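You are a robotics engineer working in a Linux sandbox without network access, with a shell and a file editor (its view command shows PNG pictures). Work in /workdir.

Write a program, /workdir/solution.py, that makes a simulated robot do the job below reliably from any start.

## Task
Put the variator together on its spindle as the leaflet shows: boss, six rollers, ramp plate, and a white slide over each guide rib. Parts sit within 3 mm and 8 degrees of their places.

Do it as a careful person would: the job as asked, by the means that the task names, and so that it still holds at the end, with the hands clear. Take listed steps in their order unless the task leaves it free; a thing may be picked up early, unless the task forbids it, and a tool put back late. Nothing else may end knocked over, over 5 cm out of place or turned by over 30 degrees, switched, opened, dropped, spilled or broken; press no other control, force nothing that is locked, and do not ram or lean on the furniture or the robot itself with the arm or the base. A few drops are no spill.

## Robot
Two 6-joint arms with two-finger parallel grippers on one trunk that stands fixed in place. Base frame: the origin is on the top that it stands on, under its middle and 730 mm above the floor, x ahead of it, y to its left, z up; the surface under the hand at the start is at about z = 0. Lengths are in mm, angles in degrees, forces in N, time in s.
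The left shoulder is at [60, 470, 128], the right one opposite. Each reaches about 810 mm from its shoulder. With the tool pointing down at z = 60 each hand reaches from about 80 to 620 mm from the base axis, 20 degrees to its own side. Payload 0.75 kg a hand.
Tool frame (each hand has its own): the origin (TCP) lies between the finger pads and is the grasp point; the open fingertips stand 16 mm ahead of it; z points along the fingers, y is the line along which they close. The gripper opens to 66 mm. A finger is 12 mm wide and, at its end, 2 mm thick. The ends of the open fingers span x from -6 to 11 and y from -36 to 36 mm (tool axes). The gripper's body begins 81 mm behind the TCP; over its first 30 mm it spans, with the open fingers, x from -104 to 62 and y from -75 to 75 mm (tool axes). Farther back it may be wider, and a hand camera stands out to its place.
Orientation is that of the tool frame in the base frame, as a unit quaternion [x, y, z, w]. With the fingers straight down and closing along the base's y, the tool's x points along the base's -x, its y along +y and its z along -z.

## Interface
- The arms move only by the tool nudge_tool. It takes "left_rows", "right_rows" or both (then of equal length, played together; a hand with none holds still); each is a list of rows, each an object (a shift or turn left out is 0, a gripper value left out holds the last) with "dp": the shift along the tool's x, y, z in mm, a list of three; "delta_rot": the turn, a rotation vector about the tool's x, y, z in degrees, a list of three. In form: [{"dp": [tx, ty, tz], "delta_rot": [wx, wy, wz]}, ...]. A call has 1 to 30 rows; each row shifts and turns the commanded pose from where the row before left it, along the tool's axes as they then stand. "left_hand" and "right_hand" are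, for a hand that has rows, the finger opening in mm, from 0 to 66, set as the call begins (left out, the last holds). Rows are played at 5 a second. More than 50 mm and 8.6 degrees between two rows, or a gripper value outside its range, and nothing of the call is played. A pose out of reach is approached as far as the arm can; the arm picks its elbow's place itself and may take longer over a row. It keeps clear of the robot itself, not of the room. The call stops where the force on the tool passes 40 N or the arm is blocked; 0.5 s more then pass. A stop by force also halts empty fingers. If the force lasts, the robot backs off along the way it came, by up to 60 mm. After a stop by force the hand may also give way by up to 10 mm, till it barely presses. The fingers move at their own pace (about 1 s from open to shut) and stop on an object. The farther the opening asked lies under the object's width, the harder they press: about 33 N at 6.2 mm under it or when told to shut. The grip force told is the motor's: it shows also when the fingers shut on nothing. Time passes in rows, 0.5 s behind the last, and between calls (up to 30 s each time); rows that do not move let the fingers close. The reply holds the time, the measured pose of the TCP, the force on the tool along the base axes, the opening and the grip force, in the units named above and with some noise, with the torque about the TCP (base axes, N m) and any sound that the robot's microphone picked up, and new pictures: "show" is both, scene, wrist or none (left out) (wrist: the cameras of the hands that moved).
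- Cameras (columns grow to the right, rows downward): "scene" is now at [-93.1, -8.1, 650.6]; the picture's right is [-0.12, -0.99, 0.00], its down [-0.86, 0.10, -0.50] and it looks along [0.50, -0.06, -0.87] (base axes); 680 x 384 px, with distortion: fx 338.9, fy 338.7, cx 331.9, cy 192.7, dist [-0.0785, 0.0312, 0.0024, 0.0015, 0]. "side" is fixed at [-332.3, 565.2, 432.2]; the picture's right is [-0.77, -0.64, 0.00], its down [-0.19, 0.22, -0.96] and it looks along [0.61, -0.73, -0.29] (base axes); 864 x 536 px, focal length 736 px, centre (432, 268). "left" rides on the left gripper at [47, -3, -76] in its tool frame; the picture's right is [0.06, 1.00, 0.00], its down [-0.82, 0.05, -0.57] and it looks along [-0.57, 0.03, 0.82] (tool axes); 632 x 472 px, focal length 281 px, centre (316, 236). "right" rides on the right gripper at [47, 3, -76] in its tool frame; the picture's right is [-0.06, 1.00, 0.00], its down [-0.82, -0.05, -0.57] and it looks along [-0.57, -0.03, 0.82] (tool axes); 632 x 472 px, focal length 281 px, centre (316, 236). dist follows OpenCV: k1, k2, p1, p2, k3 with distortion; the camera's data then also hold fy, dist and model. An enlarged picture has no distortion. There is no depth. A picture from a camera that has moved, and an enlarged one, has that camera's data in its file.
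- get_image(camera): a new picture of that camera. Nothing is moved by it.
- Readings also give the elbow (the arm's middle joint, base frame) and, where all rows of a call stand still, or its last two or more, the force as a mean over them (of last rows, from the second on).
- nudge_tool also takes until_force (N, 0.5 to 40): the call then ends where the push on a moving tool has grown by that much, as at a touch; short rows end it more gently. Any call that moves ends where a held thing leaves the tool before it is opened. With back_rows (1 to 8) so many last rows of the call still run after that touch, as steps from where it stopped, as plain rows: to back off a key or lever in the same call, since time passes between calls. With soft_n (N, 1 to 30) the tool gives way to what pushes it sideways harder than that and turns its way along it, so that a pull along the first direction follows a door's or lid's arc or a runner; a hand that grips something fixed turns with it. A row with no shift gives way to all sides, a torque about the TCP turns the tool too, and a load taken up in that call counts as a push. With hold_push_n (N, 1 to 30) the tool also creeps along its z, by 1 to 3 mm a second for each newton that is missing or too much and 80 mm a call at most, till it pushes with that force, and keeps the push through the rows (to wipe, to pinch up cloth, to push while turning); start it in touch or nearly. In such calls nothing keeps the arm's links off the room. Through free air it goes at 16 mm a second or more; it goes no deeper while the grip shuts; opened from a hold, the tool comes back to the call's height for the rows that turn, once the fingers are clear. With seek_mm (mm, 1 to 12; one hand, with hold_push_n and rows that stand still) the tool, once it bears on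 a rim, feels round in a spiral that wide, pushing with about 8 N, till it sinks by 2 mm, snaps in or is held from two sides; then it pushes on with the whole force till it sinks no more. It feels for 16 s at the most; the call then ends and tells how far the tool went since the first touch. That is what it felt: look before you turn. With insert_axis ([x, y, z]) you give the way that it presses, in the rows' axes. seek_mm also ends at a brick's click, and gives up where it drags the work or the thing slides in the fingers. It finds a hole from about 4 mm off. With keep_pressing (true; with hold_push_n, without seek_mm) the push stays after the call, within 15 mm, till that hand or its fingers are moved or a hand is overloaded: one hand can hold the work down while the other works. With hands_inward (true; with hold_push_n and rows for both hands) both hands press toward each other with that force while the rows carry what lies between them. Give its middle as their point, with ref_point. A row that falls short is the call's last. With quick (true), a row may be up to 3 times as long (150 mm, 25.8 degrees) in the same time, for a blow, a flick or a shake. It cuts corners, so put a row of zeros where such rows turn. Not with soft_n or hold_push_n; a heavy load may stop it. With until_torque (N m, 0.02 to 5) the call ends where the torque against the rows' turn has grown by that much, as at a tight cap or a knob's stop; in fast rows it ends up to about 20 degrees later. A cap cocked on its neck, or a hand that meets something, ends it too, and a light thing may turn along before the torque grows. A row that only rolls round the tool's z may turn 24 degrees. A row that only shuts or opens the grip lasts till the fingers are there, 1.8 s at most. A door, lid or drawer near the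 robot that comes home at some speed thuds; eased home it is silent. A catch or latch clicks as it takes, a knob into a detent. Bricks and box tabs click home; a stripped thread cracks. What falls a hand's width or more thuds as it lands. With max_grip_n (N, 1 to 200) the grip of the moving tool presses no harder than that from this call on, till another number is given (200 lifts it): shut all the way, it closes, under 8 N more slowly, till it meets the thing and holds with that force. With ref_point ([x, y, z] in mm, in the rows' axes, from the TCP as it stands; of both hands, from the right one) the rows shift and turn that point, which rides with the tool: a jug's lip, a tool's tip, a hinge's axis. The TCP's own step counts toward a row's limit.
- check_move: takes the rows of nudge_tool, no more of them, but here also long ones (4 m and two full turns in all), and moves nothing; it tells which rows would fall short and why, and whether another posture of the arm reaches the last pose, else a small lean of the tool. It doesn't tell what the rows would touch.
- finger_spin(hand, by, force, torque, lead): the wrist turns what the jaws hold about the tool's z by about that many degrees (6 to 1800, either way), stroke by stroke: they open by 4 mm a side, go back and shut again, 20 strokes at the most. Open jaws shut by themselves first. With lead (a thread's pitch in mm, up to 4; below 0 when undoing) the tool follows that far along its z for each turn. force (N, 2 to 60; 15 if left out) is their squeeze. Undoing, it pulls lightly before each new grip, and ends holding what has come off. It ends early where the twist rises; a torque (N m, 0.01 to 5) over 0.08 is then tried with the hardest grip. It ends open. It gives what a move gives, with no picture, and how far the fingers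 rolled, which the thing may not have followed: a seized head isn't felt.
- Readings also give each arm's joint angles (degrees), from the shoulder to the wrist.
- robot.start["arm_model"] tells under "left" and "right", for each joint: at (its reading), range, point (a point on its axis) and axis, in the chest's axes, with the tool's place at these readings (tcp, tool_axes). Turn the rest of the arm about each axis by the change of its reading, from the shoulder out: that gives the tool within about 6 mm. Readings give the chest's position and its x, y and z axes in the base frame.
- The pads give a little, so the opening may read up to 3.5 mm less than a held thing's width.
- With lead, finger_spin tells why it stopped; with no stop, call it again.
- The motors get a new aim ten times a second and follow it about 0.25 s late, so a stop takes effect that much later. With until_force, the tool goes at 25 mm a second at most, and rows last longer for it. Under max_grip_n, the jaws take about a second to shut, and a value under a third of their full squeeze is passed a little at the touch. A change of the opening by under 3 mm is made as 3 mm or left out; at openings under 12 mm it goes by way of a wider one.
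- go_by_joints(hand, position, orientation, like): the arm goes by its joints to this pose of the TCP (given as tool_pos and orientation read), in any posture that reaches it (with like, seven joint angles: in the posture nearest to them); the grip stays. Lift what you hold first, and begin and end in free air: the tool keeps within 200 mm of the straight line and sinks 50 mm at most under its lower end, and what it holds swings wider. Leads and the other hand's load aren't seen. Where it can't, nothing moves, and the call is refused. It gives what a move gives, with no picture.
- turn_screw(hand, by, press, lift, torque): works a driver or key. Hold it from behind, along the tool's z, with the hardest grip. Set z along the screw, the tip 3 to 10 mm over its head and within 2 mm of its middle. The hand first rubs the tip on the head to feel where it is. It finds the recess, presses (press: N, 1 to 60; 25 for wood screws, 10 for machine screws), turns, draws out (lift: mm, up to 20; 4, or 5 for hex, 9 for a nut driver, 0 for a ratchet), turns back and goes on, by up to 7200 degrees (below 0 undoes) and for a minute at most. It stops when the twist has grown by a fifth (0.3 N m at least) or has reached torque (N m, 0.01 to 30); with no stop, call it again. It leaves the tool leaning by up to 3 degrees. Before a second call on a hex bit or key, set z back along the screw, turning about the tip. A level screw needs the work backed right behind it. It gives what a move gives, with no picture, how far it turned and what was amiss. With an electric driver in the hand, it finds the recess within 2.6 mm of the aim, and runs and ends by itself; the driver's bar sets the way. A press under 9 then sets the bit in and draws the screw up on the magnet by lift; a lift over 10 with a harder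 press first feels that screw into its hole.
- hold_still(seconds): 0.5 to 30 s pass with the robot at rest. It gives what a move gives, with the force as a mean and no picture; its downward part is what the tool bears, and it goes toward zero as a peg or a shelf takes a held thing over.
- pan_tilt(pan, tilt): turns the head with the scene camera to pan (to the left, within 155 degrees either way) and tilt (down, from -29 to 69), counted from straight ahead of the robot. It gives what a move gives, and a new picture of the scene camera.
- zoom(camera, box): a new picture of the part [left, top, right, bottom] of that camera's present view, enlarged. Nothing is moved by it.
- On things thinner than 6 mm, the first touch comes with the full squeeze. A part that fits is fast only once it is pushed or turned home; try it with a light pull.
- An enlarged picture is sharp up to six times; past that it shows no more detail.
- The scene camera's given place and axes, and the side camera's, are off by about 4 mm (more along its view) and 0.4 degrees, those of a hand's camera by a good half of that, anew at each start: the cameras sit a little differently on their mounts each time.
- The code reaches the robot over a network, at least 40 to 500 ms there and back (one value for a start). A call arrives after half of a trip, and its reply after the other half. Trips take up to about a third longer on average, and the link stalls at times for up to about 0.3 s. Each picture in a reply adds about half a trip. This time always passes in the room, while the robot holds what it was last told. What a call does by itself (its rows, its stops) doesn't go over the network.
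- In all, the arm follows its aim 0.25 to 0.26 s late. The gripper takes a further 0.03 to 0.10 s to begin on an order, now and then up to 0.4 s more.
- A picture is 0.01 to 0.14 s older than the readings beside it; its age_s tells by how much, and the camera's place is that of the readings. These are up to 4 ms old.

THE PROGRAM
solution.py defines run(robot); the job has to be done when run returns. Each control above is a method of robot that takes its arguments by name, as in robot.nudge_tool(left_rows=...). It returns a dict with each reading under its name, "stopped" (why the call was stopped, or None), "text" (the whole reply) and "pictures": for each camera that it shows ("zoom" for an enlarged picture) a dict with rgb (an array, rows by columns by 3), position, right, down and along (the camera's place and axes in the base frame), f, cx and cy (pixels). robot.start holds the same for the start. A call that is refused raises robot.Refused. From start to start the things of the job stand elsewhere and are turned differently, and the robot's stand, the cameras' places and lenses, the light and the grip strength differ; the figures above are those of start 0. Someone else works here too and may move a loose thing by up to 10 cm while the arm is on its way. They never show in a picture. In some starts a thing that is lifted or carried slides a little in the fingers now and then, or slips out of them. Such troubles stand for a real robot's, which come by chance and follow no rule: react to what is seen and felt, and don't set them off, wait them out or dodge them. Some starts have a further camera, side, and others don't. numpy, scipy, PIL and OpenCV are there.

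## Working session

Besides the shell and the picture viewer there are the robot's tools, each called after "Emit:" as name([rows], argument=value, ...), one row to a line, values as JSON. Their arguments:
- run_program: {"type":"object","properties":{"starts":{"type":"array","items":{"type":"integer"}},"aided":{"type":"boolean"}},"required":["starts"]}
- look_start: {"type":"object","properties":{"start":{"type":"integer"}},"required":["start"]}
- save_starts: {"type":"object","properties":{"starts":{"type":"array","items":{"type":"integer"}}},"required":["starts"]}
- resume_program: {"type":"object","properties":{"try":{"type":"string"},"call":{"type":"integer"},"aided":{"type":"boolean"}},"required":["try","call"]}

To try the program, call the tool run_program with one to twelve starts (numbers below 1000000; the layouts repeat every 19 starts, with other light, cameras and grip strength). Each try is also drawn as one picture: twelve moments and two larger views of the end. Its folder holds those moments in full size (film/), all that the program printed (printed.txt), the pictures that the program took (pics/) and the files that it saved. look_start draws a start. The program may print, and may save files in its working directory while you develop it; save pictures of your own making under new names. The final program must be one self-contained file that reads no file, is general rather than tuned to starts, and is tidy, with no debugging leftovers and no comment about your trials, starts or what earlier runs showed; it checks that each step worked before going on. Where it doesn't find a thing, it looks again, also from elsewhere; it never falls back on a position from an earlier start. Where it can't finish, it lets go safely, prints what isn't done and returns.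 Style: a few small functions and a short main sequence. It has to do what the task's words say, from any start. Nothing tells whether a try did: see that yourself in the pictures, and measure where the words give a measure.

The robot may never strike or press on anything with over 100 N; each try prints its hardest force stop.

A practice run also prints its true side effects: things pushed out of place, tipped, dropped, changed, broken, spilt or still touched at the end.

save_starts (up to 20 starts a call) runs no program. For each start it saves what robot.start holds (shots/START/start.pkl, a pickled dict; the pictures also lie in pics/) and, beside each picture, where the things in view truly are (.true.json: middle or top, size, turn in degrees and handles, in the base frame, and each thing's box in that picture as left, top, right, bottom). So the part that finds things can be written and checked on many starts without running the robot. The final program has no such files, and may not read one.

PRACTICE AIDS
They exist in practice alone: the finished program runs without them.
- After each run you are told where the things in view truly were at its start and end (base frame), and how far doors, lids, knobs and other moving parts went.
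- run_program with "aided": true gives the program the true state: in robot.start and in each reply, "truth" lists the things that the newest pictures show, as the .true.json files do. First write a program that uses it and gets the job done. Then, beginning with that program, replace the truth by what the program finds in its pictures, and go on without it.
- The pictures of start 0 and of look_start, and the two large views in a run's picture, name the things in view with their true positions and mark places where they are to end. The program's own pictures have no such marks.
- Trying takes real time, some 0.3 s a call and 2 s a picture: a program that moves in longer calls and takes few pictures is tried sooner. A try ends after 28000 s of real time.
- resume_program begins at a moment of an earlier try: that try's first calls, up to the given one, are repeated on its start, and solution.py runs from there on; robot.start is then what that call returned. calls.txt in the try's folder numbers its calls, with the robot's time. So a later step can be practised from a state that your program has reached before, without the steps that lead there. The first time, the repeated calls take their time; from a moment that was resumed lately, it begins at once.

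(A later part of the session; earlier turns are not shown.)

```bash
cd /workdir; cat src/d_arm.py src/e_survey.py src/f_plan.py
```

```text
# -------------------------------------------------------- cameras and arms

class Camera:
    def __init__(self, robot, name):
        self.robot, self.name, self.lens = robot, name, robot.start['pictures'][name]
        self.balance = white_balance(self.lens['rgb'])

    def view(self, camera, point, span, blockers=()):
        """A picture from the pose `camera`, enlarged to show about span mm round a point."""
        x, y, depth = apply(inv(camera), point)
        flat, k = np.array([x, y]) / max(depth, 1), self.lens.get('dist', (0, 0))
        flat *= 1 + k[0] * (flat @ flat) + k[1] * (flat @ flat) ** 2
        size, f = np.array(self.lens['rgb'].shape[1::-1]), self.lens['f']
        half = size / 2 * np.clip(span * f / max(depth, 1) / size[1], 1 / 6, 1)
        middle = (flat * f + (self.lens['cx'], self.lens['cy'])).clip(half, size - half)
        box = np.r_[middle - half, middle + half].round().astype(int).tolist()
        picture = self.robot.zoom(camera=self.name, box=box)['pictures']['zoom']
        return View(picture, camera, blockers, self.balance)


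def lag(change):
    """How far each joint's aim has to lie beyond the angle wanted, after this change."""
    falling, rising = np.array([[-0.08, -2.1, -0.8, -0.25, -0.12, -0.27], [0.08, -0.12, -0.1, 0.28, 0.15, 0.22]])
    return falling + (rising - falling) * np.clip(0.5 + change / 0.6, 0, 1)


def reading(reply, side):
    return pose(reply[side + '_tool_pos'], Rotation.from_quat(reply[side + '_orientation']).as_matrix())


class Arm:
    """An arm that is told true tool poses.

    Its flaws (stand, joint offsets, camera mount) are fitted to its views of the pulley.
    """
    SPREAD = np.array([8, 8, 8, 0.3, 0.3, 1, 1, 0.7, 0.7, 3, 3, 3, 2, 2, 2, 0.2, 0.2, 0.2])

    def __init__(self, robot, side):
        self.robot, self.side, self.camera = robot, side, Camera(robot, side)
        self.mount = inv(reading(robot.start, side)) @ camera_pose(self.camera.lens)
        self.flaws, self.sightings, self.mishaps = np.zeros(18), [], []
        self.note(robot.start)
        self.aim, self.trim = self.joints, np.zeros(6)

    def note(self, reply):
        self.joints = inverse(self.side, reading(reply, self.side))
        self.width = reply[self.side + '_width']

    def tool_at(self, joints, flaws):
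        return twist(flaws[:6]) @ forward(self.side, joints + flaws[6:12])

    def camera_at(self, joints, flaws):
        return self.tool_at(joints, flaws) @ self.mount @ twist(flaws[12:])

    @property
    def tool(self):
        return self.tool_at(self.joints, self.flaws)

    def joints_for(self, T):
        return inverse(self.side, inv(twist(self.flaws[:6])) @ T) - self.flaws[6:12]

    def leeway(self, T):
        """Degrees left to the nearest joint limit, or till the elbow swings out over the table's edge."""
        q = self.joints_for(T)
        outboard = -UPPER_ARM[2] * np.sin(np.radians(q[:2])).prod()
        return min((q - JOINT_LOW).min(), (JOINT_HIGH - q).min(), (ELBOW_ROOM - outboard) / 5)

    def look(self, point, span, blockers=()):
        return self.camera.view(self.camera_at(self.joints, self.flaws), point, span,
                                [(finger_shape(self.width), self.tool), *blockers])

    def learn(self, view, seen, truly):
        """Refit the flaws, knowing that what the view shows at `seen` truly is at `truly`."""
        self.sightings.append((self.joints, inv(view.camera) @ seen, inv(truly)))

        def errors(x):
            return np.r_[x, np.ravel([untwist(back @ self.camera_at(q, x * self.SPREAD) @ local)
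                                      for q, local, back in self.sightings]) / 0.15]
        self.flaws = least_squares(errors, self.flaws / self.SPREAD, max_nfev=8).x * self.SPREAD

    def rows(self, aims):
        poses = [forward(self.side, q) for q in [self.aim, *aims]]
        steps = [untwist(inv(a) @ b) for a, b in zip(poses, poses[1:])]
        return {self.side + '_rows': [{'dp': v[:3].tolist(), 'delta_rot': v[3:].tolist()} for v in steps]}

    def allows(self, *poses):
        """Whether the robot will go through these poses without meeting itself."""
        stops = [self.aim] + [self.joints_for(T) for T in poses]
        aims = [q for a, b in zip(stops, stops[1:]) for q in np.linspace(a, b, 7)[1:]]
        return not any('fall short' in key for key in self.robot.check_move(**self.rows(aims)))

    def play(self, aims, opening=None, **options):
        if opening is not None:
            options[self.side + '_hand'] = float(opening)
        reply = self.robot.nudge_tool(**self.rows(aims), **options)
        self.note(reply)
        self.aim = aims[-1]
        if reply['stopped'] or any('out of reach' in key for key in reply):
            self.aim = self.joints + lag(1)
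            raise Trouble(f'the {self.side} arm was stopped ({reply["stopped"] or "out of reach"})')

    def grip(self, opening):
        self.play([self.aim] * 3, opening)

    def travel(self, goal):
        """Swing by the joints to a pose in free air."""
        q = self.joints_for(goal)
        aim = q + lag(q - self.joints)
        T = forward(self.side, aim)
        try:
            reply = self.robot.go_by_joints(
                hand=self.side, position=T[:3, 3].tolist(), like=np.insert(aim, 2, 0).tolist(),
                orientation=Rotation.from_matrix(T[:3, :3]).as_quat().tolist())
        except self.robot.Refused as refusal:
            raise Trouble(f'the {self.side} arm cannot go there ({refusal})') from None
        self.aim, self.trim = aim, np.zeros(6)
        self.note(reply)
        if reply['stopped']:
            self.aim = self.joints + lag(1)
            raise Trouble(f'the {self.side} arm was stopped ({reply["stopped"]})')

    def move(self, goal, speed=60, opening=None):
        """Take up the joints' slack, then go straight to a pose at about speed mm/s."""
        start = self.tool
        way = gap(start, goal)
        n = int(min(max(5 * norm(way[:3]) / speed, norm(way[3:]) / 4), 24)) + 1
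        path = np.array([self.joints_for(moved(start, way * k / n)) for k in range(n + 1)])
        aims = path + lag(path[-1] - path[0])
        slack = np.linspace(self.aim, aims[0], int(min(1.5 * abs(aims[0] - self.aim).max(), 3)) + 1)
        self.play(np.vstack([slack[1:], aims[1:], aims[-1]]), opening)

    def step(self, goal):
        """A slow move that makes up for the errors met since the last swing."""
        self.move(moved(goal, self.trim), 25)
        return gap(goal, self.tool)

    def approach(self, goal, tolerances, along=(0, 0, -1)):
        """Come to a pose in free air, again and again till it is hit within the tolerances."""
        for attempt in range(5):
            for back in (25, 12, 0):
                T = pose(-back * np.array(along)) @ goal
                rising = T[2, 3] > self.tool[2, 3]
                off = self.step(T)
                self.trim -= 0.6 * off.clip(-2, 2) * [1, 1, 0.6, 0, 0, 1] * (not rising)
            if (abs(off[:3] @ goal[:3, :3]) < np.multiply(tolerances, 1 + attempt / 4)).all():
                return True
        return False


# ------------------------------------------------------- what is on the table

Part = namedtuple('Part', 'kind pose rest astray', defaults=[False])
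HOLDER_TOP = 8
WORK_MIDDLE = np.array([250, -120, 0])


def grow(mask, pixels):
    disc = cv2.getStructuringElement(cv2.MORPH_ELLIPSE, (2 * pixels + 1, 2 * pixels + 1))
    return cv2.dilate(mask.astype(np.uint8), disc) > 0


def patches(mask, least=4):
    count, labels, stats, _ = cv2.connectedComponentsWithStats(mask.astype(np.uint8))
    return [labels == k for k in range(1, count) if stats[k, cv2.CC_STAT_AREA] >= least]


def pixels_of(mask):
    return np.argwhere(mask)[:, ::-1]


def covered(view, things, margin):
    mask = np.zeros(view.rgb.shape[:2], bool)
    for shape, T in things:
        mask |= view.cover(shape, T)
    return grow(mask, margin)


def hints(view, kind):
    """Points where a part of this kind may lie, the likeliest first."""
    masks, found = view.masks, []
    for patch in patches(grow(masks[kind.colour], 1) & ~covered(view, view.blockers, 1)):
        point = view.point(pixels_of(patch).mean(0), kind.rests[0][2, 3])
        area = (patch & masks[kind.colour]).sum() / view.scale(point) ** 2
        if kind.area[0] < area < kind.area[1]:
            around = grow(patch, 5) & ~grow(patch, 2)
            bare = (masks['mat'] | masks['wood'])[around].mean()
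            if bare > 0.15:
                doubt = norm(point - WORK_MIDDLE) / 600 - bare
                found.append((doubt + masks['white'][patch].mean() * (kind is BOSS), tuple(point)))
    return [np.array(point) for _, point in sorted(found)]


def pulley_hints(view):
    """Where light grey discs of the pulley's size stand free."""
    scale = view.scale(view.point(view.size / 2, RIM_HEIGHT))
    radius = norm(np.indices((int(180 * scale),) * 2) - 90 * scale, axis=0) / scale
    disc, ring = np.float32(radius < 48), np.float32((radius > 65) & (radius < 90))
    votes = (cv2.filter2D(np.float32(view.masks['grey']) + view.masks['white'], -1, disc / disc.sum())
             - 3 * cv2.filter2D(np.float32(view.masks['grey']), -1, ring / ring.sum()))
    for _ in range(3):
        peak = cv2.minMaxLoc(votes)[3]
        yield view.point(peak, RIM_HEIGHT - 5) + (0, 0, 5)
        cv2.circle(votes, peak, int(60 * scale), -9, -1)


def is_round(kind, rest):
    """Whether the part looks the same however it is turned on the table."""
    return kind in (BOSS, ROLLER) and abs(kind.rests[rest][2, 2]) > 0.5


def likeness(view, kind, fit):
    """A fit's score, marked down if the part is mostly hidden or has the wrong colour."""
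    outline = view.cover(kind.shape, fit.pose)
    shown = outline & ~covered(view, view.blockers, 0)
    masks = view.masks
    tinted = masks[kind.colour] if kind in (ROLLER, PLATE) else masks['grey'] | masks['mat']
    return (fit.score * min(1, 0.4 + (tinted & shown).sum() / (shown.sum() + 1))
            * min(1, 0.5 + shown.sum() / (outline.sum() + 1)))


def recognise(view, kind, point):
    """The part that rests near this point, and a score for how sure that is."""
    options = []
    for rest, lying in enumerate(kind.rests):
        period = 1 if is_round(kind, rest) else {PLATE: 120, SLIDE: 360}.get(kind, 180)
        place = view.point(view.pixels(point), lying[2, 3]) * [1, 1, 0]
        guesses = [pose(place) @ turn('z', yaw) @ lying for yaw in range(0, period, 12)]
        fit = locate(view, kind.shape, guesses, max(kind.sizes) * 0.7, (20, 20, 0.3, 0.5, 0.5, 20))
        options.append((likeness(view, kind, fit) - 0.04 * (rest > 0), rest, fit.pose))
    score, rest, T = max(options)
    return score, resting(view, kind, rest, T, wood_around(view, kind, T) > 0.45)


def wood_around(view, kind, T):
    outline = view.cover(kind.shape, T)
    around = grow(outline, 6) & ~grow(outline, 2) & ~covered(view, view.blockers, 0)
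    return view.masks['wood'][around].sum() / (around.sum() + 1)


def resting(view, kind, rest, T, on_holder):
    """The part that the view shows at about T, set level on the mat or on the roller holder."""
    yaw = 0 if is_round(kind, rest) else yaw_between(kind, kind.rests[rest], T)
    level = turn('z', yaw) @ kind.rests[rest]
    top = np.array([0, 0, level[2, 3]])
    place = view.point(view.pixels(T[:3, 3] + top), 2 * top[2] + HOLDER_TOP * on_holder) - top
    return Part(kind, pose(place, level[:3, :3]), rest)


def yaw_between(kind, A, B):
    """The turn about the vertical that brings a part from pose A to about pose B."""
    k = 2 if kind in (BOSS, ROLLER) else np.argmin(abs(A[2, :3]))
    return wrap(heading(B[:, k]) - heading(A[:, k]))


class Obstacles:
    """What a view shows on the table, as upright prisms, together with things of known shape."""
    CELL, CORNER, COUNT = 2.0, np.array([-200, -700]), (500, 650)
    HEIGHTS = (HOLDER_TOP + 2, 18, 40, 90, 400)

    def __init__(self, view, known, ignored=()):
        self.known, masks = known, view.masks
        things = ~masks['mat'] & ~covered(view, [*known, *ignored, *view.blockers], 3)
        things = ~grow(~things, 1)
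        flat = ~grow(~(masks['wood'] | masks['gold']), 1)
        heights = np.where(things & flat, np.where(masks['wood'], *self.HEIGHTS[:2]), 0)
        for patch in patches(things & ~flat):
            spread = view.point(pixels_of(patch), 0)
            size = np.sqrt(len(spread)) / view.scale(spread.mean(0))
            cut_off = patch[[0, -1]].any() and size > 50
            heights[patch] = self.HEIGHTS[4 if cut_off else np.searchsorted((9, 25, 50, 130), size)]
        cells = np.moveaxis(np.indices(self.COUNT), 0, -1) * self.CELL + self.CORNER
        at = view.pixels(np.insert(cells, 2, 0, axis=2)).astype(np.float32)
        heights = cv2.remap(heights.astype(np.float32), at, None, cv2.INTER_NEAREST)
        self.fields = [self.CELL * (cv2.distanceTransform(np.uint8(heights != h), cv2.DIST_L2, 3)
                                    - cv2.distanceTransform(np.uint8(heights == h), cv2.DIST_L2, 3))
                       for h in self.HEIGHTS]

    def beside(self, points):
        """For each class of height, how far the points are from such things, seen from above."""
        i, j = ((points[:, :2] - self.CORNER) / self.CELL).round().astype(int).T
        return [field[i.clip(0, self.COUNT[0] - 1), j.clip(0, self.COUNT[1] - 1)] for field in self.fields]

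    def room(self, T, opening):
        """The least gap between the hand at T and anything else; the first known thing is the pulley."""
        points = apply(T, np.r_[GRIPPER_POINTS, finger_points(opening)])
        z = points[:, 2]
        body = points[:len(GRIPPER_POINTS)] - self.known[0][1][:3, 3]
        gaps = [z.min(), np.maximum(norm(body[:, :2], axis=1) - 64, body[:, 2] - 38).min()]
        gaps += [np.maximum(side + 0.2 * z, z - h).min() for side, h in zip(self.beside(points), self.HEIGHTS)]
        for shape, place in self.known:
            near = points[norm(points - place[:3, 3], axis=1) < 80]
            gaps += [shape.distance(apply(inv(place), near)).min()] if len(near) else []
        return min(gaps)


# ---------------------------------------------------------------- planning

Grip = namedtuple('Grip', 'cost arm tool width')
Drop = namedtuple('Drop', 'cost target seat')
SWING_HEIGHT = 138
GRIP_GAP, RELEASE_GAP = 8, 4


def raised(T, by):
    return shift(z=by) @ T


def above(T):
    return raised(T, SWING_HEIGHT - T[2, 3])


def behind(T):
    """Back along the fingers, to the height at which the arm swings freely."""
    return T @ shift(z=(SWING_HEIGHT - T[2, 3]) / T[2, 2])


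def lean_of(T):
    return heading([-T[2, 2], -T[2, 0]])


def strain(arm, T, start, opening, obstacles):
    """How awkward it is to come from start to the pose T; infinite if it can't be done."""
    leeway = min(arm.leeway(T), arm.leeway(start))
    if leeway < 3:
        return np.inf
    room = min(obstacles.room(T, opening), obstacles.room(start, opening))
    failed = sum(norm(gap(T, U) / [30, 30, 30, 8, 8, 8]) < 1 for U in arm.mishaps)
    return 30 / leeway + 0.08 * abs(lean_of(T)) + 10 * np.exp(-room / 2) + 8 * failed if room > -3 else np.inf


def grips(part, arms, obstacles):
    """All ways to take a resting part, the easiest first."""
    kind, found = part.kind, []
    point = apply(part.pose, kind.hold)
    point[2] = max(point[2], part.pose[2, 3] - kind.rests[part.rest][2, 3] + 6)
    first = yaw_between(kind, kind.rests[part.rest], part.pose)
    yaws = range(0, 360, 15) if is_round(kind, part.rest) or kind is PLATE else first + np.arange(4) * 90
    for arm, yaw, lean in itertools.product(arms, yaws, (0, 10, -10, 20, -20, 35, -35, 45, -45, 55)):
        T = tool_pose(point, yaw, lean) @ pose(-TIP)
        closing = abs(T[:3, 1] @ part.pose[:3, :3])
        width = kind.sizes[np.argmax(closing)]
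        skew = np.arccos(min(1, max(closing[2], closing[:2].max() if kind is SLIDE else norm(closing[:2]))))
        cost = strain(arm, T, behind(T), width + GRIP_GAP, obstacles) + 0.1 * max(lean - 20, 0) + 30 * skew
        found += [Grip(cost, arm, T, width)] if cost < np.inf else []
    return sorted(found, key=lambda grip: grip.cost)


def best_seat(arm, kind, held, seats, obstacles):
    """The easiest of the free seats for a part that has the pose `held` in the tool's frame."""
    options = [Drop(np.inf, None, None)]
    for (number, seat), twin in itertools.product(seats.items(), kind.twins):
        T = raised(seat @ twin, kind.drop) @ inv(held)
        if T[2, 2] < -0.8:
            cost = strain(arm, T, above(T), kind.width + RELEASE_GAP, obstacles)
            options.append(Drop(cost, seat @ twin, number))
    return min(options, key=lambda drop: drop.cost)


def rest_of(kind, T):
    if kind in (BOSS, ROLLER):
        return int(np.argmin([abs(abs(T[2, 2]) - abs(rest[2, 2])) for rest in kind.rests]))
    return int(np.argmax([rest[2, :3] @ T[2, :3] for rest in kind.rests]))


def quarter_turns(rest):
    """How often a part that rests like this has to be tipped before it can be fitted."""
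    return (0, 1, 1, 1, 1, 2)[rest]


def free_spots(obstacles):
    """Bare places on the mat that both arms reach with ease."""
    spots = np.array(list(itertools.product(range(110, 290, 15), range(-190, 50, 15), (0,))), float)
    room = np.min(obstacles.beside(spots) + [norm(spots[:, :2] - T[:2, 3], axis=1) - 60
                                             for _, T in obstacles.known], axis=0)
    for _ in range(3):
        yield spots[np.argmax(room)]
        room[norm(spots - spots[np.argmax(room)], axis=1) < 50] = 0


def best_spot(part, grip, spots, obstacles, tipped):
    """Where and how to set a part down so that it is easier to take the next time."""
    held, options = inv(grip.tool) @ part.pose, [Drop(np.inf, None, None)]
    for spot, yaw, tip in itertools.product(spots, range(0, 360, 30), (0, 90, -90)):
        lean = lean_of(grip.tool) + tip
        target = tool_pose(spot, yaw, lean) @ held
        rest = rest_of(part.kind, target)
        if abs(lean) < 56 and quarter_turns(rest) <= max(quarter_turns(part.rest) - tipped, 0):
            target[:3, 3] = spot + part.kind.rests[rest][:3, 3]
            T = target @ inv(held)
            options.append(Drop(strain(grip.arm, T, behind(T), grip.width + GRIP_GAP, obstacles),
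                                target, None))
    return min(options, key=lambda drop: drop.cost)


def plans(part, arms, seats, obstacles):
    """Pairs of a grip and a drop, the best first: straight to a seat, or by way of the mat."""
    kind, options = part.kind, []
    ways = grips(part, arms, obstacles)
    ready = part.rest == 0 and not part.astray
    direct = [g for g in ways if ready and g.arm.side == 'right' and g.width == kind.width]
    for grip in direct[:{ROLLER: 3, BOSS: 8}.get(kind, 40)]:
        drop = best_seat(grip.arm, kind, inv(grip.tool) @ part.pose, seats, obstacles)
        options.append((grip.cost + drop.cost, grip, drop))
    if min([np.inf] + [option[0] for option in options]) > 12:
        spots = list(free_spots(obstacles))
        for grip in [g for g in ways if part.rest == 0 or part.astray or abs(lean_of(g.tool)) > 30][:16]:
            drop = best_spot(part, grip, spots, obstacles, not part.astray)
            options.append((grip.cost + drop.cost + 8, grip, drop))
    return sorted((option for option in options if option[0] < np.inf), key=lambda option: option[0])
```

```bash
cd /workdir; cat src/g_bench.py src/h_skills.py src/i_main.py
```

```text
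# ------------------------------------------------------------ the work bench

class Bench:
    """The robot, its arms and cameras, and what is known of the pulley and the parts."""

    def __init__(self, robot):
        self.robot, self.scene = robot, Camera(robot, 'scene')
        self.right, self.left = self.arms = [Arm(robot, side) for side in SIGN]
        self.head, self.head_flaw, self.pulley, self.obstacles = None, np.eye(4), None, None
        self.fitted, self.decoys, self.strays = {}, [], []
        self.load, self.unchecked = None, None

    def due(self):
        """The first kind of part that still has a free seat."""
        return next((kind for kind in ORDER if self.free_seats(kind)), None)

    def things(self):
        return [(PULLEY, self.pulley)] + [(kind.shape, T) for (kind, _), T in self.fitted.items()]

    def free_seats(self, kind):
        return {k: self.pulley @ seat for k, seat in enumerate(kind.seats) if (kind, k) not in self.fitted}

    def park(self, arms=None):
        for arm in arms or self.arms:
            home = tool_pose((280, -390 * SIGN[arm.side], 270), 0)
            if norm(gap(arm.tool, home)[:3]) > 60:
                arm.travel(home)

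    def turn_head(self, pan, tilt):
        if self.head is None or self.head[0] != (pan, tilt):
            self.head = (pan, tilt), camera_pose(self.robot.pan_tilt(pan=pan, tilt=tilt)['pictures']['scene'])

    def look(self, point, span):
        blockers = self.things() if self.pulley is not None else []
        return self.scene.view(self.head[1] @ self.head_flaw, point, span, blockers)

    def overview(self, pan=-8, tilt=60):
        self.park()
        self.turn_head(pan, tilt)
        return self.look(apply(self.head[1], (0, 0, 750)), 600)


def find_pulley(bench):
    """Find the pulley, and true up the scene camera by its known height and level."""
    for pan, tilt in ((-8, 60), (-30, 55), (20, 55)):
        for point in pulley_hints(bench.overview(pan, tilt)):
            view = bench.look(point, 190)
            fit = locate(view, PULLEY, [pose(point) @ turn('z', a) for a in range(0, 120, 6)], 35,
                         (40, 40, 20, 2, 2, 10))
            if fit.score > 0.58:
                middle = view.point(view.pixels(fit.pose[:3, 3]), RIM_HEIGHT)
                bench.pulley = pose(middle) @ turn('z', heading(fit.pose[:, 0]))
                bench.head_flaw = inv(view.camera) @ bench.pulley @ inv(fit.pose) @ view.camera
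                return
    raise Trouble('the pulley is nowhere to be seen')


def viewpoint(point, yaw, lean, distance):
    """A tool pose whose camera sees the point past the fingers, from that distance."""
    return tool_pose(point, yaw, lean) @ shift(0.2 * distance - 47, 0, 76 - distance)


def sight_pulley(bench, arm, view):
    """Calibrate the arm on a view of the pulley."""
    slack = (30, 30, 30, 10, 10, 10)
    for turns, radius in (((0,), 6), ((-1.5, 1.5), 25), ((-4, 0, 4), 45))[len(arm.sightings) < 3:]:
        guesses = [moved(bench.pulley, np.r_[0, 0, 0, v]) for v in itertools.product(turns, repeat=3)]
        fit = locate(view, PULLEY, guesses, radius, slack, keep=8)
        fit = refine([view], PULLEY, fit.pose, fit.pose, slack)
        if fit.score > 0.58:
            return arm.learn(view, fit.pose, bench.pulley)


def calibrate(bench, arm):
    """Look at the pulley from several sides until the arm knows its flaws."""
    outward = heading(bench.pulley[:3, 3] - shoulder(arm.side))
    wanted = len(arm.sightings) + 5
    for yaw, lean, distance in ((0, 20, 210), (100, 0, 180), (140, -20, 170), (-100, -20, 170),
                                (0, 45, 190), (-40, 35, 200), (40, 35, 200), (0, 35, 280),
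                                (-60, 30, 250), (60, 30, 250), (0, 0, 170), (-140, 0, 170)):
        T = viewpoint(bench.pulley[:3, 3], outward + yaw, lean, distance)
        if len(arm.sightings) < wanted and arm.leeway(T) > 3:
            arm.travel(T)
            arm.grip(66)
            sight_pulley(bench, arm, arm.look(bench.pulley[:3, 3], 175, bench.things()[1:]))
    if len(arm.sightings) < 3:
        raise Trouble(f'the {arm.side} hand camera does not find the pulley')


def parts_in(bench, kind, overview, look):
    """The parts of this kind that an overview shows on the table, each looked at closely."""
    for point in hints(overview, kind):
        key = np.r_[point, overview.camera[:3, 3] / 10]
        if not any(k is kind and norm(key - known) < 4 for k, known in bench.decoys):
            score, part = recognise(look(point, 170 if kind is PLATE else 80), kind, point)
            distance = norm((part.pose - bench.pulley)[:2, 3])
            if distance > 58 and score > (0.48 if distance < 400 else 0.6):
                yield part
            else:
                bench.decoys.append((kind, key))


def loose_parts(bench, kind, overview):
    """The parts of this kind, sought from the head, then from over the pulley, then to the sides."""
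    yield from parts_in(bench, kind, overview, bench.look)
    arm = bench.right
    look = functools.partial(arm.look, blockers=bench.things())
    for offset, yaw, lean in (((70, -30, 0), 150, -25), ((40, 50, 0), 40, 30)):
        point = bench.pulley[:3, 3] + offset
        if arm.leeway(T := viewpoint(point, yaw, lean, 230)) > 3:
            arm.travel(T)
            arm.grip(66)
            yield from list(parts_in(bench, kind, look(point, 400), look))
    for pan in (30, -45):
        yield from parts_in(bench, kind, bench.overview(pan), bench.look)


# ------------------------------------------------------------------ checking

def pulley_error(bench, view):
    """The small shift by which the view shows the pulley off its known place."""
    fit = locate(view, PULLEY, [bench.pulley], 2, (0.3, 0.3, 0.1, 0.05, 0.05, 0.1))
    return fit.pose @ inv(bench.pulley) if fit.score > 0.4 else np.eye(4)


def close_views(bench):
    """The pulley as the right hand's camera sees it from two sides."""
    arm, middle, views = bench.right, bench.pulley[:3, 3], []
    bench.park([bench.left])
    for yaw in (100, -100):
        arm.travel(viewpoint(middle, heading(middle - shoulder(arm.side)) + yaw, 0, 190))
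        arm.grip(66)
        views.append(view := arm.look(middle, 150, bench.things()))
        view.camera = inv(pulley_error(bench, view)) @ view.camera
    return views


def shown_in(views, kind, fit):
    """A fit's score, marked down unless the views show the part's colour there."""
    tinted = np.concatenate([view.masks[kind.colour][view.cover(kind.shape, fit.pose)] for view in views])
    return fit.score * min(1, 0.4 + 1.2 * tinted.sum() / (len(tinted) + 1))


def is_seated(views, kind, seat):
    fit = refine(views, kind.shape, seat, seat, (3, 3, 3, 5, 5, 5))
    off = untwist(inv(seat) @ fit.pose)
    return shown_in(views, kind, fit) > kind.sure and norm(off[:3]) < 2.4 and norm(off[3:]) < 6


def stray_hints(bench, views, kind):
    """Points over the pulley at which both views show the kind's colour, fitted parts aside."""
    grid = apply(bench.pulley, np.mgrid[-52:53:2, -52:53:2, 0:26:2].reshape(3, -1).T)
    grid = grid[norm((grid - bench.pulley[:3, 3])[:, :2], axis=1) < 52] + (0, 0, kind.seats[0][2, 3])
    votes = np.ones(len(grid))
    for view in views:
        fitted = covered(view, [thing for thing in bench.things() if thing[0] is kind.shape], 3)
        blur = 0.5 * kind.radius * view.scale(bench.pulley[:3, 3])
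        u, v = view.pixels(grid).astype(int).clip(0, view.size - 1).T
        votes *= cv2.GaussianBlur(np.float32(view.masks[kind.colour] & ~fitted), (0, 0), blur)[v, u]
    for _ in range(4):
        if votes.max() > 0.1:
            yield (point := grid[votes.argmax()])
            votes[norm((grid - point)[:, :2], axis=1) < 1.6 * kind.radius] = 0


def find_stray(bench, views, kind, point):
    """The best fit of a part that lies anyhow near this point, or is stuck over a seat."""
    step, first = 6 if kind is PLATE else 20, views[0]
    tilts = [np.eye(4)] + [turn(axis, angle) for axis in 'xy' for angle in (-step, step)]
    guesses = [pose(point, (spin @ tilt @ rest)[:3, :3])
               for spin in spins(step) for tilt in tilts for rest in kind.rests]
    rough = sorted((slide_over(first, kind.shape, T, 8) for T in guesses), key=lambda fit: -fit.score)
    starts = [pose(first.point(first.pixels(T[:3, 3]), T[2, 3] + rise), T[:3, :3])
              for _, T in rough[:10] for rise in (-8, -4, 0, 4, 8)]
    starts += [raised(seat, rise) for seat in bench.free_seats(kind).values() for rise in range(2, 18, 2)
               if norm((point - seat[:3, 3])[:2]) < 12]
    fits = [refine(views, kind.shape, T, T, (10, 10, 10, 20, 20, 20)) for T in starts]
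    return best(Fit(shown_in(views, kind, fit), fit.pose) for fit in fits if can_lie(bench, kind, fit.pose))


def can_lie(bench, kind, T):
    """Whether there is room on the pulley for a loose part at T."""
    local, edges = (inv(bench.pulley) @ T)[:3, 3], apply(T, kind.shape.edges[:, :3])
    others = [U for shape, U in bench.things() if shape is kind.shape] + [part.pose for part in bench.strays]
    return (norm(local[:2]) < 58 and local[2] > kind.seats[0][2, 3] - 3
            and all(norm((T - U)[:3, 3]) > 11 for U in others)
            and all(shape.distance(apply(inv(U), edges)).min() > -2.5 for shape, U in bench.things()))


def inspect(bench, latest):
    """See which seats are truly filled, from the latest kind of part down, and what lies astray."""
    views, bench.strays = close_views(bench), []
    for kind in ORDER[ORDER.index(latest)::-1]:
        bench.fitted = {key: T for key, T in bench.fitted.items() if key[0] is not kind}
        for view in views:
            view.blockers[1:] = bench.things()
        bench.fitted.update({(kind, k): seat for k, seat in bench.free_seats(kind).items()
                             if is_seated(views, kind, seat)})
        if bench.free_seats(kind) and kind is not BOSS:
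            for point in stray_hints(bench, views, kind):
                if (fit := find_stray(bench, views, kind, point)).score > 0.45:
                    bench.strays.append(Part(kind, fit.pose, rest_of(kind, fit.pose), True))
        if kind is PLATE and (bench.strays or not bench.free_seats(PLATE)):
            break
    bench.unchecked = None


# ------------------------------------------------------------------ handling

Load = namedtuple('Load', 'part grip held')


def sight_part(bench, arm, part):
    """The part as the hand camera sees it from close by."""
    kind, spread = part.kind, max(part.kind.sizes)
    view = arm.look(part.pose[:3, 3], 150 if kind is PLATE else 3 * spread + 30, bench.things())
    guesses = [moved(part.pose, np.array([0, 0, z, 0, 0, yaw])) for z in (0, -5, 5) for yaw in (0, -8, 8)]
    fit = locate(view, kind.shape, guesses, 18, (20, 20, 3, 1, 1, 15))
    if likeness(view, kind, fit) < 0.42:
        raise Trouble(f'the {kind.name} is not where it was')
    signs = [T[2, 3] - kind.rests[part.rest][2, 3] > HOLDER_TOP / 2 for T in (part.pose, fit.pose)]
    return resting(view, kind, part.rest, fit.pose, sum(signs) + (wood_around(view, kind, fit.pose) > 0.3) > 1)


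def line_up(bench, part, grip):
    """Hover over a part till the hand camera finds it under the fingers; gives it and the grip's pose."""
    arm, T = grip.arm, grip.tool
    arm.travel(behind(T))
    for _ in range(3):
        arm.move(T @ shift(z=-45), opening=grip.width + GRIP_GAP)
        if part.astray:
            return part, T
        part, before = sight_part(bench, arm, part), part.pose
        turned = wrap(yaw_between(part.kind, before, part.pose), 180) * (not is_round(part.kind, part.rest))
        T = moved(T, np.r_[(part.pose - before)[:3, 3], 0, 0, turned])
        if norm((part.pose - before)[:3, 3]) < 7:
            return part, T
    raise Trouble(f'the {part.kind.name} does not lie still')


def holds(arm, width):
    return width - 4 < arm.width < width + 1.5


def check_hold(load):
    if not holds(load.grip.arm, load.grip.width):
        raise Trouble(f'the {load.part.kind.name} is no longer in the fingers as it was taken')


def pick(bench, part, grip):
    """Take a part, draw it clear of the pulley's flange, and lift it."""
    arm = grip.arm
    part, T = line_up(bench, part, grip)
    if not arm.approach(T, (1.5, 1.5, 1.3 + 2 * part.astray), T[:3, 2]):
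        raise Trouble(f'the fingers do not get down to the {part.kind.name}')
    held = inv(T) @ part.pose
    held[[0, 2], 3] = apply(inv(arm.tool), part.pose[:3, 3])[[0, 2]]
    arm.grip(0)
    if not holds(arm, grip.width + 2 * part.astray):
        arm.grip(grip.width + GRIP_GAP)
        raise Trouble(f'the fingers have not closed on the {part.kind.name}')
    bench.load = Load(part, grip._replace(width=arm.width + 1) if part.astray else grip, held)
    bench.unchecked = part.kind
    away = (part.pose - bench.pulley)[:3, 3] * (1, 1, 0)
    overhang = 0 if part.astray else max(0, 62 + part.kind.radius - norm(away))
    T = pose(away / norm(away) * overhang) @ T
    arm.move(raised(T, 8), 30)
    arm.move(above(T) if part.astray else behind(T), 90)
    check_hold(bench.load)


def sight_held(arm, view, kind, held):
    """The held part's pose in the tool's frame, as the hand camera sees it."""
    fit = locate(view, kind.shape, [arm.tool @ held], 5, (0.7, 0.4, 1.5, 0.3, 2, 1), arm.tool[:3, :3])
    if fit.score < 0.3:
        raise Trouble(f'the {kind.name} is not seen in the fingers')
    return inv(arm.tool) @ fit.pose


def back_off(arm):
    """Up and out of whatever the fingers are in."""
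    if arm.tool[2, 3] < SWING_HEIGHT - 15:
        arm.move(above(arm.tool) if arm.leeway(above(arm.tool)) > 1 else behind(arm.tool), 90)


def let_go(bench):
    (part, grip, _), bench.load = bench.load, None
    with contextlib.suppress(Trouble):
        grip.arm.grip(grip.width + RELEASE_GAP + 10 * (part.kind is PLATE))
        grip.arm.move(grip.arm.tool @ shift(z=-20), 30)
    with contextlib.suppress(Trouble):
        back_off(grip.arm)


def sink(arm, T, nudges=()):
    """Go down to T, bearing lightly on what is in the way and nudging it; gives the height left."""
    for height in np.arange(arm.tool[2, 3] - T[2, 3] - 14, 7, -14):
        if arm.step(raised(T, height))[2] > 5:
            return arm.tool[2, 3] - T[2, 3]
    for nudge in ((0, 0, 0), (0, 0, -2), *nudges, (0, 0, -4)):
        arm.step(pose(nudge) @ T)
        if not 1.5 < (height := arm.tool[2, 3] - T[2, 3]) < 9:
            break
    return height


def set_down(bench, target):
    """Put the held part on the mat."""
    arm, T = bench.load.grip.arm, target @ inv(bench.load.held)
    arm.travel(behind(T))
    arm.approach(raised(T, 10), (3, 3, 3))
    sink(arm, T)
    let_go(bench)


def insert(bench, drop):
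    """Bring the held part over its seat, line it up by sight, and lower it in."""
    arm, kind, held = bench.right, bench.load.part.kind, bench.load.held
    over = raised(drop.target, kind.entry + 12)
    outward = turn('z', heading((drop.target - bench.pulley)[:2, 3]))
    arm.travel(max(above(over @ inv(held)), raised(over @ inv(held), 15), key=lambda T: T[2, 3]))
    for aside in (0, 0, 1, -1):
        check_hold(bench.load)
        arm.move(over @ inv(held))
        view = arm.look((arm.tool @ held)[:3, 3], 130, bench.things())
        held = sight_held(arm, view, kind, held)
        view.blockers[1] = kind.shape, arm.tool @ held
        T = pulley_error(bench, view) @ drop.target @ inv(held) @ shift(y=aside)
        arm.approach(raised(T, kind.entry + 3), (1, 0.6, 2.5))
        bottom = pose(apply(outward, (kind.snug, 0, kind.drop))) @ T
        if sink(arm, bottom, apply(outward, [(1.5, 0, -2), (0, 3, -2), (0, -3, -2)])) < kind.spare:
            check_hold(bench.load)
            bench.fitted[kind, drop.seat] = drop.target
            return let_go(bench)
    raise Trouble(f'the {kind.name} does not go in')


# ------------------------------------------------------------------- the job

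Move = namedtuple('Move', 'cost part grip drop obstacles')


def best_move(bench, part, overview):
    """The easiest way to bring this part on that the robot can make."""
    obstacles = Obstacles(overview, bench.things(), [(part.kind.shape, part.pose)])
    arms = [bench.right] if part.astray else bench.arms
    for cost, grip, drop in plans(part, arms, bench.free_seats(part.kind), obstacles)[:8]:
        bench.park()
        if grip.arm.allows(behind(grip.tool), grip.tool):
            return Move(cost, part, grip, drop, obstacles)
    return Move(np.inf, part, None, None, obstacles)


def next_move(bench):
    """What to take next: a part that lies astray on the pulley, else one of the kind that is due."""
    overview, kind, moves = bench.overview(), bench.due(), []
    strays, bench.strays = bench.strays, []
    for part in strays or loose_parts(bench, kind, overview):
        moves.append(best_move(bench, part, overview))
        least = min(move.cost for move in moves)
        if least < 25 or least < np.inf and len(moves) >= len(bench.free_seats(kind)):
            break
    if all(move.cost == np.inf for move in moves):
        bench.decoys, bench.unchecked = [], strays[0].kind if strays else kind
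        raise Trouble(f'no {kind.name} is seen that can be taken')
    return min(moves, key=lambda move: move.cost)


def advance(bench):
    """Take one part to its seat, or to a place on the mat from where it can be."""
    _, part, grip, drop, bench.obstacles = next_move(bench)
    bench.park()
    bench.unchecked = part.kind if part.astray else None
    if len(grip.arm.sightings) < 3:
        return calibrate(bench, grip.arm)
    pick(bench, part, grip)
    if drop.seat is None:
        set_down(bench, drop.target)
    else:
        insert(bench, drop)
    if bench.free_seats(part.kind) and not part.astray:
        bench.unchecked = None


def free_hands(bench):
    """Raise both hands, and put whatever is still held on the mat."""
    for arm in bench.arms:
        back_off(arm)
    if bench.load and bench.load.grip.arm.width > 5:
        part, grip, _ = bench.load
        spot = best_spot(part, grip, list(free_spots(bench.obstacles)), bench.obstacles, False)
        set_down(bench, part.pose if spot.target is None else spot.target)
    bench.load = None


def step(bench):
    """Do whatever comes next; tells whether the variator is seen to be complete."""
    free_hands(bench)
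    if bench.pulley is None:
        find_pulley(bench)
    if len(bench.right.sightings) < 3:
        calibrate(bench, bench.right)
    if bench.unchecked:
        inspect(bench, bench.unchecked)
    if not bench.due():
        return True
    advance(bench)
    return False


def run(robot):
    bench, setbacks = Bench(robot), 0
    for _ in range(80):
        try:
            if setbacks > 15 or step(bench):
                break
        except Trouble as trouble:
            print('Setback:', trouble)
            setbacks += 1
            for arm in bench.arms:
                arm.mishaps.append(arm.tool)
    with contextlib.suppress(Trouble):
        free_hands(bench)
        bench.park()
    for kind in ORDER:
        if missing := sum((kind, k) not in bench.fitted for k in range(len(kind.seats))):
            print(f'Not fitted: {missing} x {kind.name}')
```

```bash
cd /workdir; cat dev.py exp.py summ.sh t7.py held.py ed.py; ls runs | tail -20
```

```text
# ---- development helpers (not part of the final program)
import pickle, json, time
np.set_printoptions(precision=2, suppress=True, linewidth=170)
def draw(view, shape, T, sc=2, im=None, col=(0,255,255), crop=False):
    if im is None: im=cv2.resize(view.rgb[:,:,::-1],None,fx=sc,fy=sc,interpolation=cv2.INTER_CUBIC)
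    e=view.visible(shape,T)
    if len(e)==0: return im
    uv,n=view.trace(e,T); off,w=nearest_edges(view,uv,n,1)
    for p,ww in zip(uv,w): cv2.circle(im,tuple(int(x) for x in (((p+.5)*sc-.5)*16).round()),16,col if ww>.3 else (0,0,255),-1,cv2.LINE_AA,4)
    if crop:
        a=((uv.min(0)-15)*sc).astype(int).clip(0); b=((uv.max(0)+15)*sc).astype(int); im=im[a[1]:b[1],a[0]:b[0]]
    return im
def loadpic(path):
    j=json.load(open(path[:-4]+'.json')); j={k:(np.array(v) if isinstance(v,list) else v) for k,v in j.items()}
    j['rgb']=cv2.imread(path)[:,:,::-1].copy(); return j
def loadview(path):
    p=loadpic(path); return View(p,camera_pose(p))
def slim(v): return dict(pic=dict(rgb=cv2.imencode('.png',v.rgb)[1],f=v.f,cx=v.centre[0]+.5,cy=v.centre[1]+.5),camera=v.camera,balance=v.balance)
def fat(d,blockers=()):
    p=dict(d['pic']); p['rgb']=cv2.imdecode(p['rgb'],1); return View(p,d['camera'],blockers,d['balance'])
KINDS={k.name:k for k in (BOSS,ROLLER,PLATE,SLIDE)}
TRUE={'variator boss':'boss','roller weight':'roller','ramp plate':'ramp plate','plate slide':'slide'}
def truth(start):
    import glob
    out={}
    for f in glob.glob(f'shots/{start%19}/pics/*.true.json'):
        for t in json.load(open(f))['things']:
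            if t['name'] in TRUE: out[tuple(np.round(np.array(t['centre'][:2])/4))]=(TRUE[t['name']],np.array(t['centre']),t['yaw'])
    return list(out.values())
import os
CLOCK=[0]; SHOT=[0]
def say(*a): print(f'{CLOCK[0]:6.1f}',*a)
def trace(moves=False):
    g=globals()
    def wrapf(owner,name,after):
        f=getattr(owner,name) if owner else g[name]
        def w(*a,**k):
            try: r=f(*a,**k)
            except Trouble as e:
                if not getattr(e,'told',0): say('  !!',name,e); e.told=1
                raise
            after(r,*a,**k); return r
        if owner: setattr(owner,name,w)
        else: g[name]=w
    def snap(name,view,items):
        im=None
        for sh,T in items: im=draw(view,sh,T,1,im)
        SHOT[0]+=1; cv2.imwrite(f'{SHOT[0]:03d}_{name}.jpg',im); return SHOT[0]
    def note(r,s,reply): CLOCK[0]=reply['time']; s.F=np.array(reply[s.side+'_wrist_force']); s.last=reply
    wrapf(Arm,'note',note)
    if moves: wrapf(Arm,'move',lambda r,s,goal,speed=60,**k:say('    move',speed,goal[:3,3].round(1),'off',gap(goal,s.tool)[[0,1,2,5]],'F',s.F,'w',s.width))
    wrapf(Arm,'approach',lambda r,s,g,*a:say('   approach',r,gap(g,s.tool)[:3]@g[:3,:3]))
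    wrapf(None,'sink',lambda r,s,g,*a:say('   sink',bool(r<2.2),gap(g,s.tool)[:3],s.F))
    def loc(r,view,shape,guesses,*a,**k):
        LAST[:]=[view,shape,r,guesses[0]]
    LAST=[]; wrapf(None,'locate',loc)
    def fitted(name):
        def f(r,*a,**k):
            view,shape,fit,guess=LAST; say(' ',name,'#',snap(name,view,[(shape,fit.pose)]),f'{fit.score:.2f}','gap',gap(guess,fit.pose),*([untwist(r)] if name=='sight_held' else []))
        return f
    for n in ('sight_part','sight_held','sight_pulley','pulley_error'): wrapf(None,n,fitted(n))
    wrapf(None,'recognise',lambda r,view,kind,p:say('  recognise',kind.name,f'{r[0]:.2f}',r[1].pose[:3,3].round(),'rest',r[1].rest))
    wrapf(None,'next_move',lambda m,b:say('PLAN',m.part.kind.name,m.part.pose[:3,3].round(),'rest',m.part.rest,'ASTRAY'*m.part.astray,m.grip.arm.side,f'yaw {heading(-m.grip.tool[:,0]):.0f} lean {lean_of(m.grip.tool):.0f} w {m.grip.width} cost {m.grip.cost:.1f} -> seat {m.drop.seat}',m.drop.target[:3,3].round(),f'lean {lean_of(m.drop.target@inv(m.part.pose)@m.grip.tool):.0f} cost {m.drop.cost:.1f}'))
    wrapf(None,'advance',lambda r,b:checkpoint(b))
    FIT=[]; wrapf(None,'refine',lambda r,*a,**k:FIT.__setitem__(slice(None),[r]))
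    wrapf(None,'is_seated',lambda r,views,kind,seat:say('  seated',kind.name,r,f'{FIT[0].score:.2f} {shown_in(views,kind,FIT[0]):.2f}',untwist(inv(seat)@FIT[0].pose).round(1)))
    wrapf(None,'find_stray',lambda r,b,views,kind,p:say('  stray',kind.name,p.round(),f'{r.score:.2f}',*([] if r.pose is None else [r.pose[:3,3].round(1),r.pose[:3,2],'#',[snap('stray',v,[(kind.shape,r.pose)]) for v in views]])))
    wrapf(None,'close_views',lambda r,b:pickle.dump(([slim(v) for v in r],[v.blockers[0][1] for v in r],b.pulley,[(k.name,n) for k,n in b.fitted]),open(f'close_{b.robot.n}.pkl','wb')))
    tr=Arm.travel
    def travel(s,goal):
        z=[s.tool_at(q,s.flaws)[2,3] for q in np.linspace(s.joints,s.joints_for(goal),15)]
        if min(z)<122: say('  SAG',np.round([z[0],min(z),z[-1]]))
        return tr(s,goal)
    Arm.travel=travel
    wrapf(None,'calibrate',lambda r,b,arm:say('CAL',arm.side,len(arm.sightings),arm.flaws,'pulley',b.pulley[:3,3]))
import base64, io, zlib
class Proxy:
    def __init__(s,r): s.r=r; s.n=0; s.start=r.start; s.Refused=r.Refused
    def __getattr__(s,k):
        f=getattr(s.r,k)
        def w(**a): s.n+=1; return f(**a)
        return w
def checkpoint(b):
    class P(pickle.Pickler):
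        def persistent_id(s,o):
            if o is b.robot: return 'robot'
            if isinstance(o,Kind): return o.name
            if isinstance(o,np.ndarray) and o.ndim==3 and o.size>1e5: return o.shape
            if isinstance(o,type) and o.__name__ in globals() and o is globals()[o.__name__] and o.__module__==Bench.__module__: return '#'+o.__name__
    with open(f'state_{b.robot.n}.pkl','wb') as f: P(f).dump(b)
def restore(robot):
    class U(pickle.Unpickler):
        def persistent_load(s,i): return np.zeros(i,np.uint8) if isinstance(i,tuple) else robot if i=='robot' else globals()[i[1:]] if i[0]=='#' else KINDS[i]
    return U(io.BytesIO(base64.b64decode(STATE))).load()
_run=run
def run(robot):
    trace(); robot=Proxy(robot)
    try: _run(robot)
    finally: print(('.'*100+'\n')*0+" "*2600)
#!/bin/bash
for d in "$@"; do echo "== $d"; grep -E "Setback|Not fitted|Traceback|Error|ASTRAY|SAG|rest [1-5] +(right|left)|sink False|approach False|stray .*#" $d/printed.txt | cut -c1-170 | head -${N:-24}; done
from lib import *
import sys,lib
def load_close(f):
    vs,tools,W,fitted=pickle.load(open(f,'rb'))
    class R: start=pickle.load(open('shots/1/start.pkl','rb'))
    b=Bench(R); b.pulley=W; b.fitted={(KINDS[k],n):W@KINDS[k].seats[n] for k,n in fitted}
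    return b,[fat(v,[(finger_shape(66),T)]+b.things()) for v,T in zip(vs,tools)]
if __name__=='__main__':
    os.chdir('/workdir'); files=[os.path.abspath(f) for f in sys.argv[2:]]; data=[load_close(f) for f in files]; os.chdir('v'); trace()
    for f,(b,views) in zip(files,data):
        lib.close_views=lambda bench:views; t=time.time(); print(f); lib.inspect(b,KINDS[sys.argv[1]]); print('strays',len(b.strays),round(time.time()-t))
import sys,re,glob,numpy as np
for d in sys.argv[1:]:
    kind=''; out=[]
    for l in open(d+'/printed.txt'):
        if 'PLAN' in l: kind=l.split()[2]
        m=re.search(r'sight_held # (\d+) (\S+) gap \[(.*?)\]',l)
        if m:
            g=np.array(m[3].split(),float)
            if np.abs(g[:3]).max()>1.5 or np.abs(g[3:]).max()>1.5 or float(m[2])<.4: out.append(f'{kind}#{m[1]} {m[2]} {g.round(1)}')
    print(d,*out,sep='\n   ')
def sub(p,*pairs):
    s=open(p).read()
    for a,b in zip(pairs[::2],pairs[1::2]):
        assert a in s,(p,a)
        s=s.replace(a,b)
    open(p,'w').write(s)
def between(p,a,b,new):
    s=open(p).read(); i=s.index(a); j=s.index(b,i) if b else len(s)
    open(p,'w').write(s[:i]+new+s[j:])
029_start4
029_start6
030_start0
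030_start1
030_start3
030_start4
030_start5
030_start6
031_start1
031_start5
031_start7
031_start8
032_start1
033_start1
034_start11
034_start12
034_start5
034_start7
034_start8
034_start9
```

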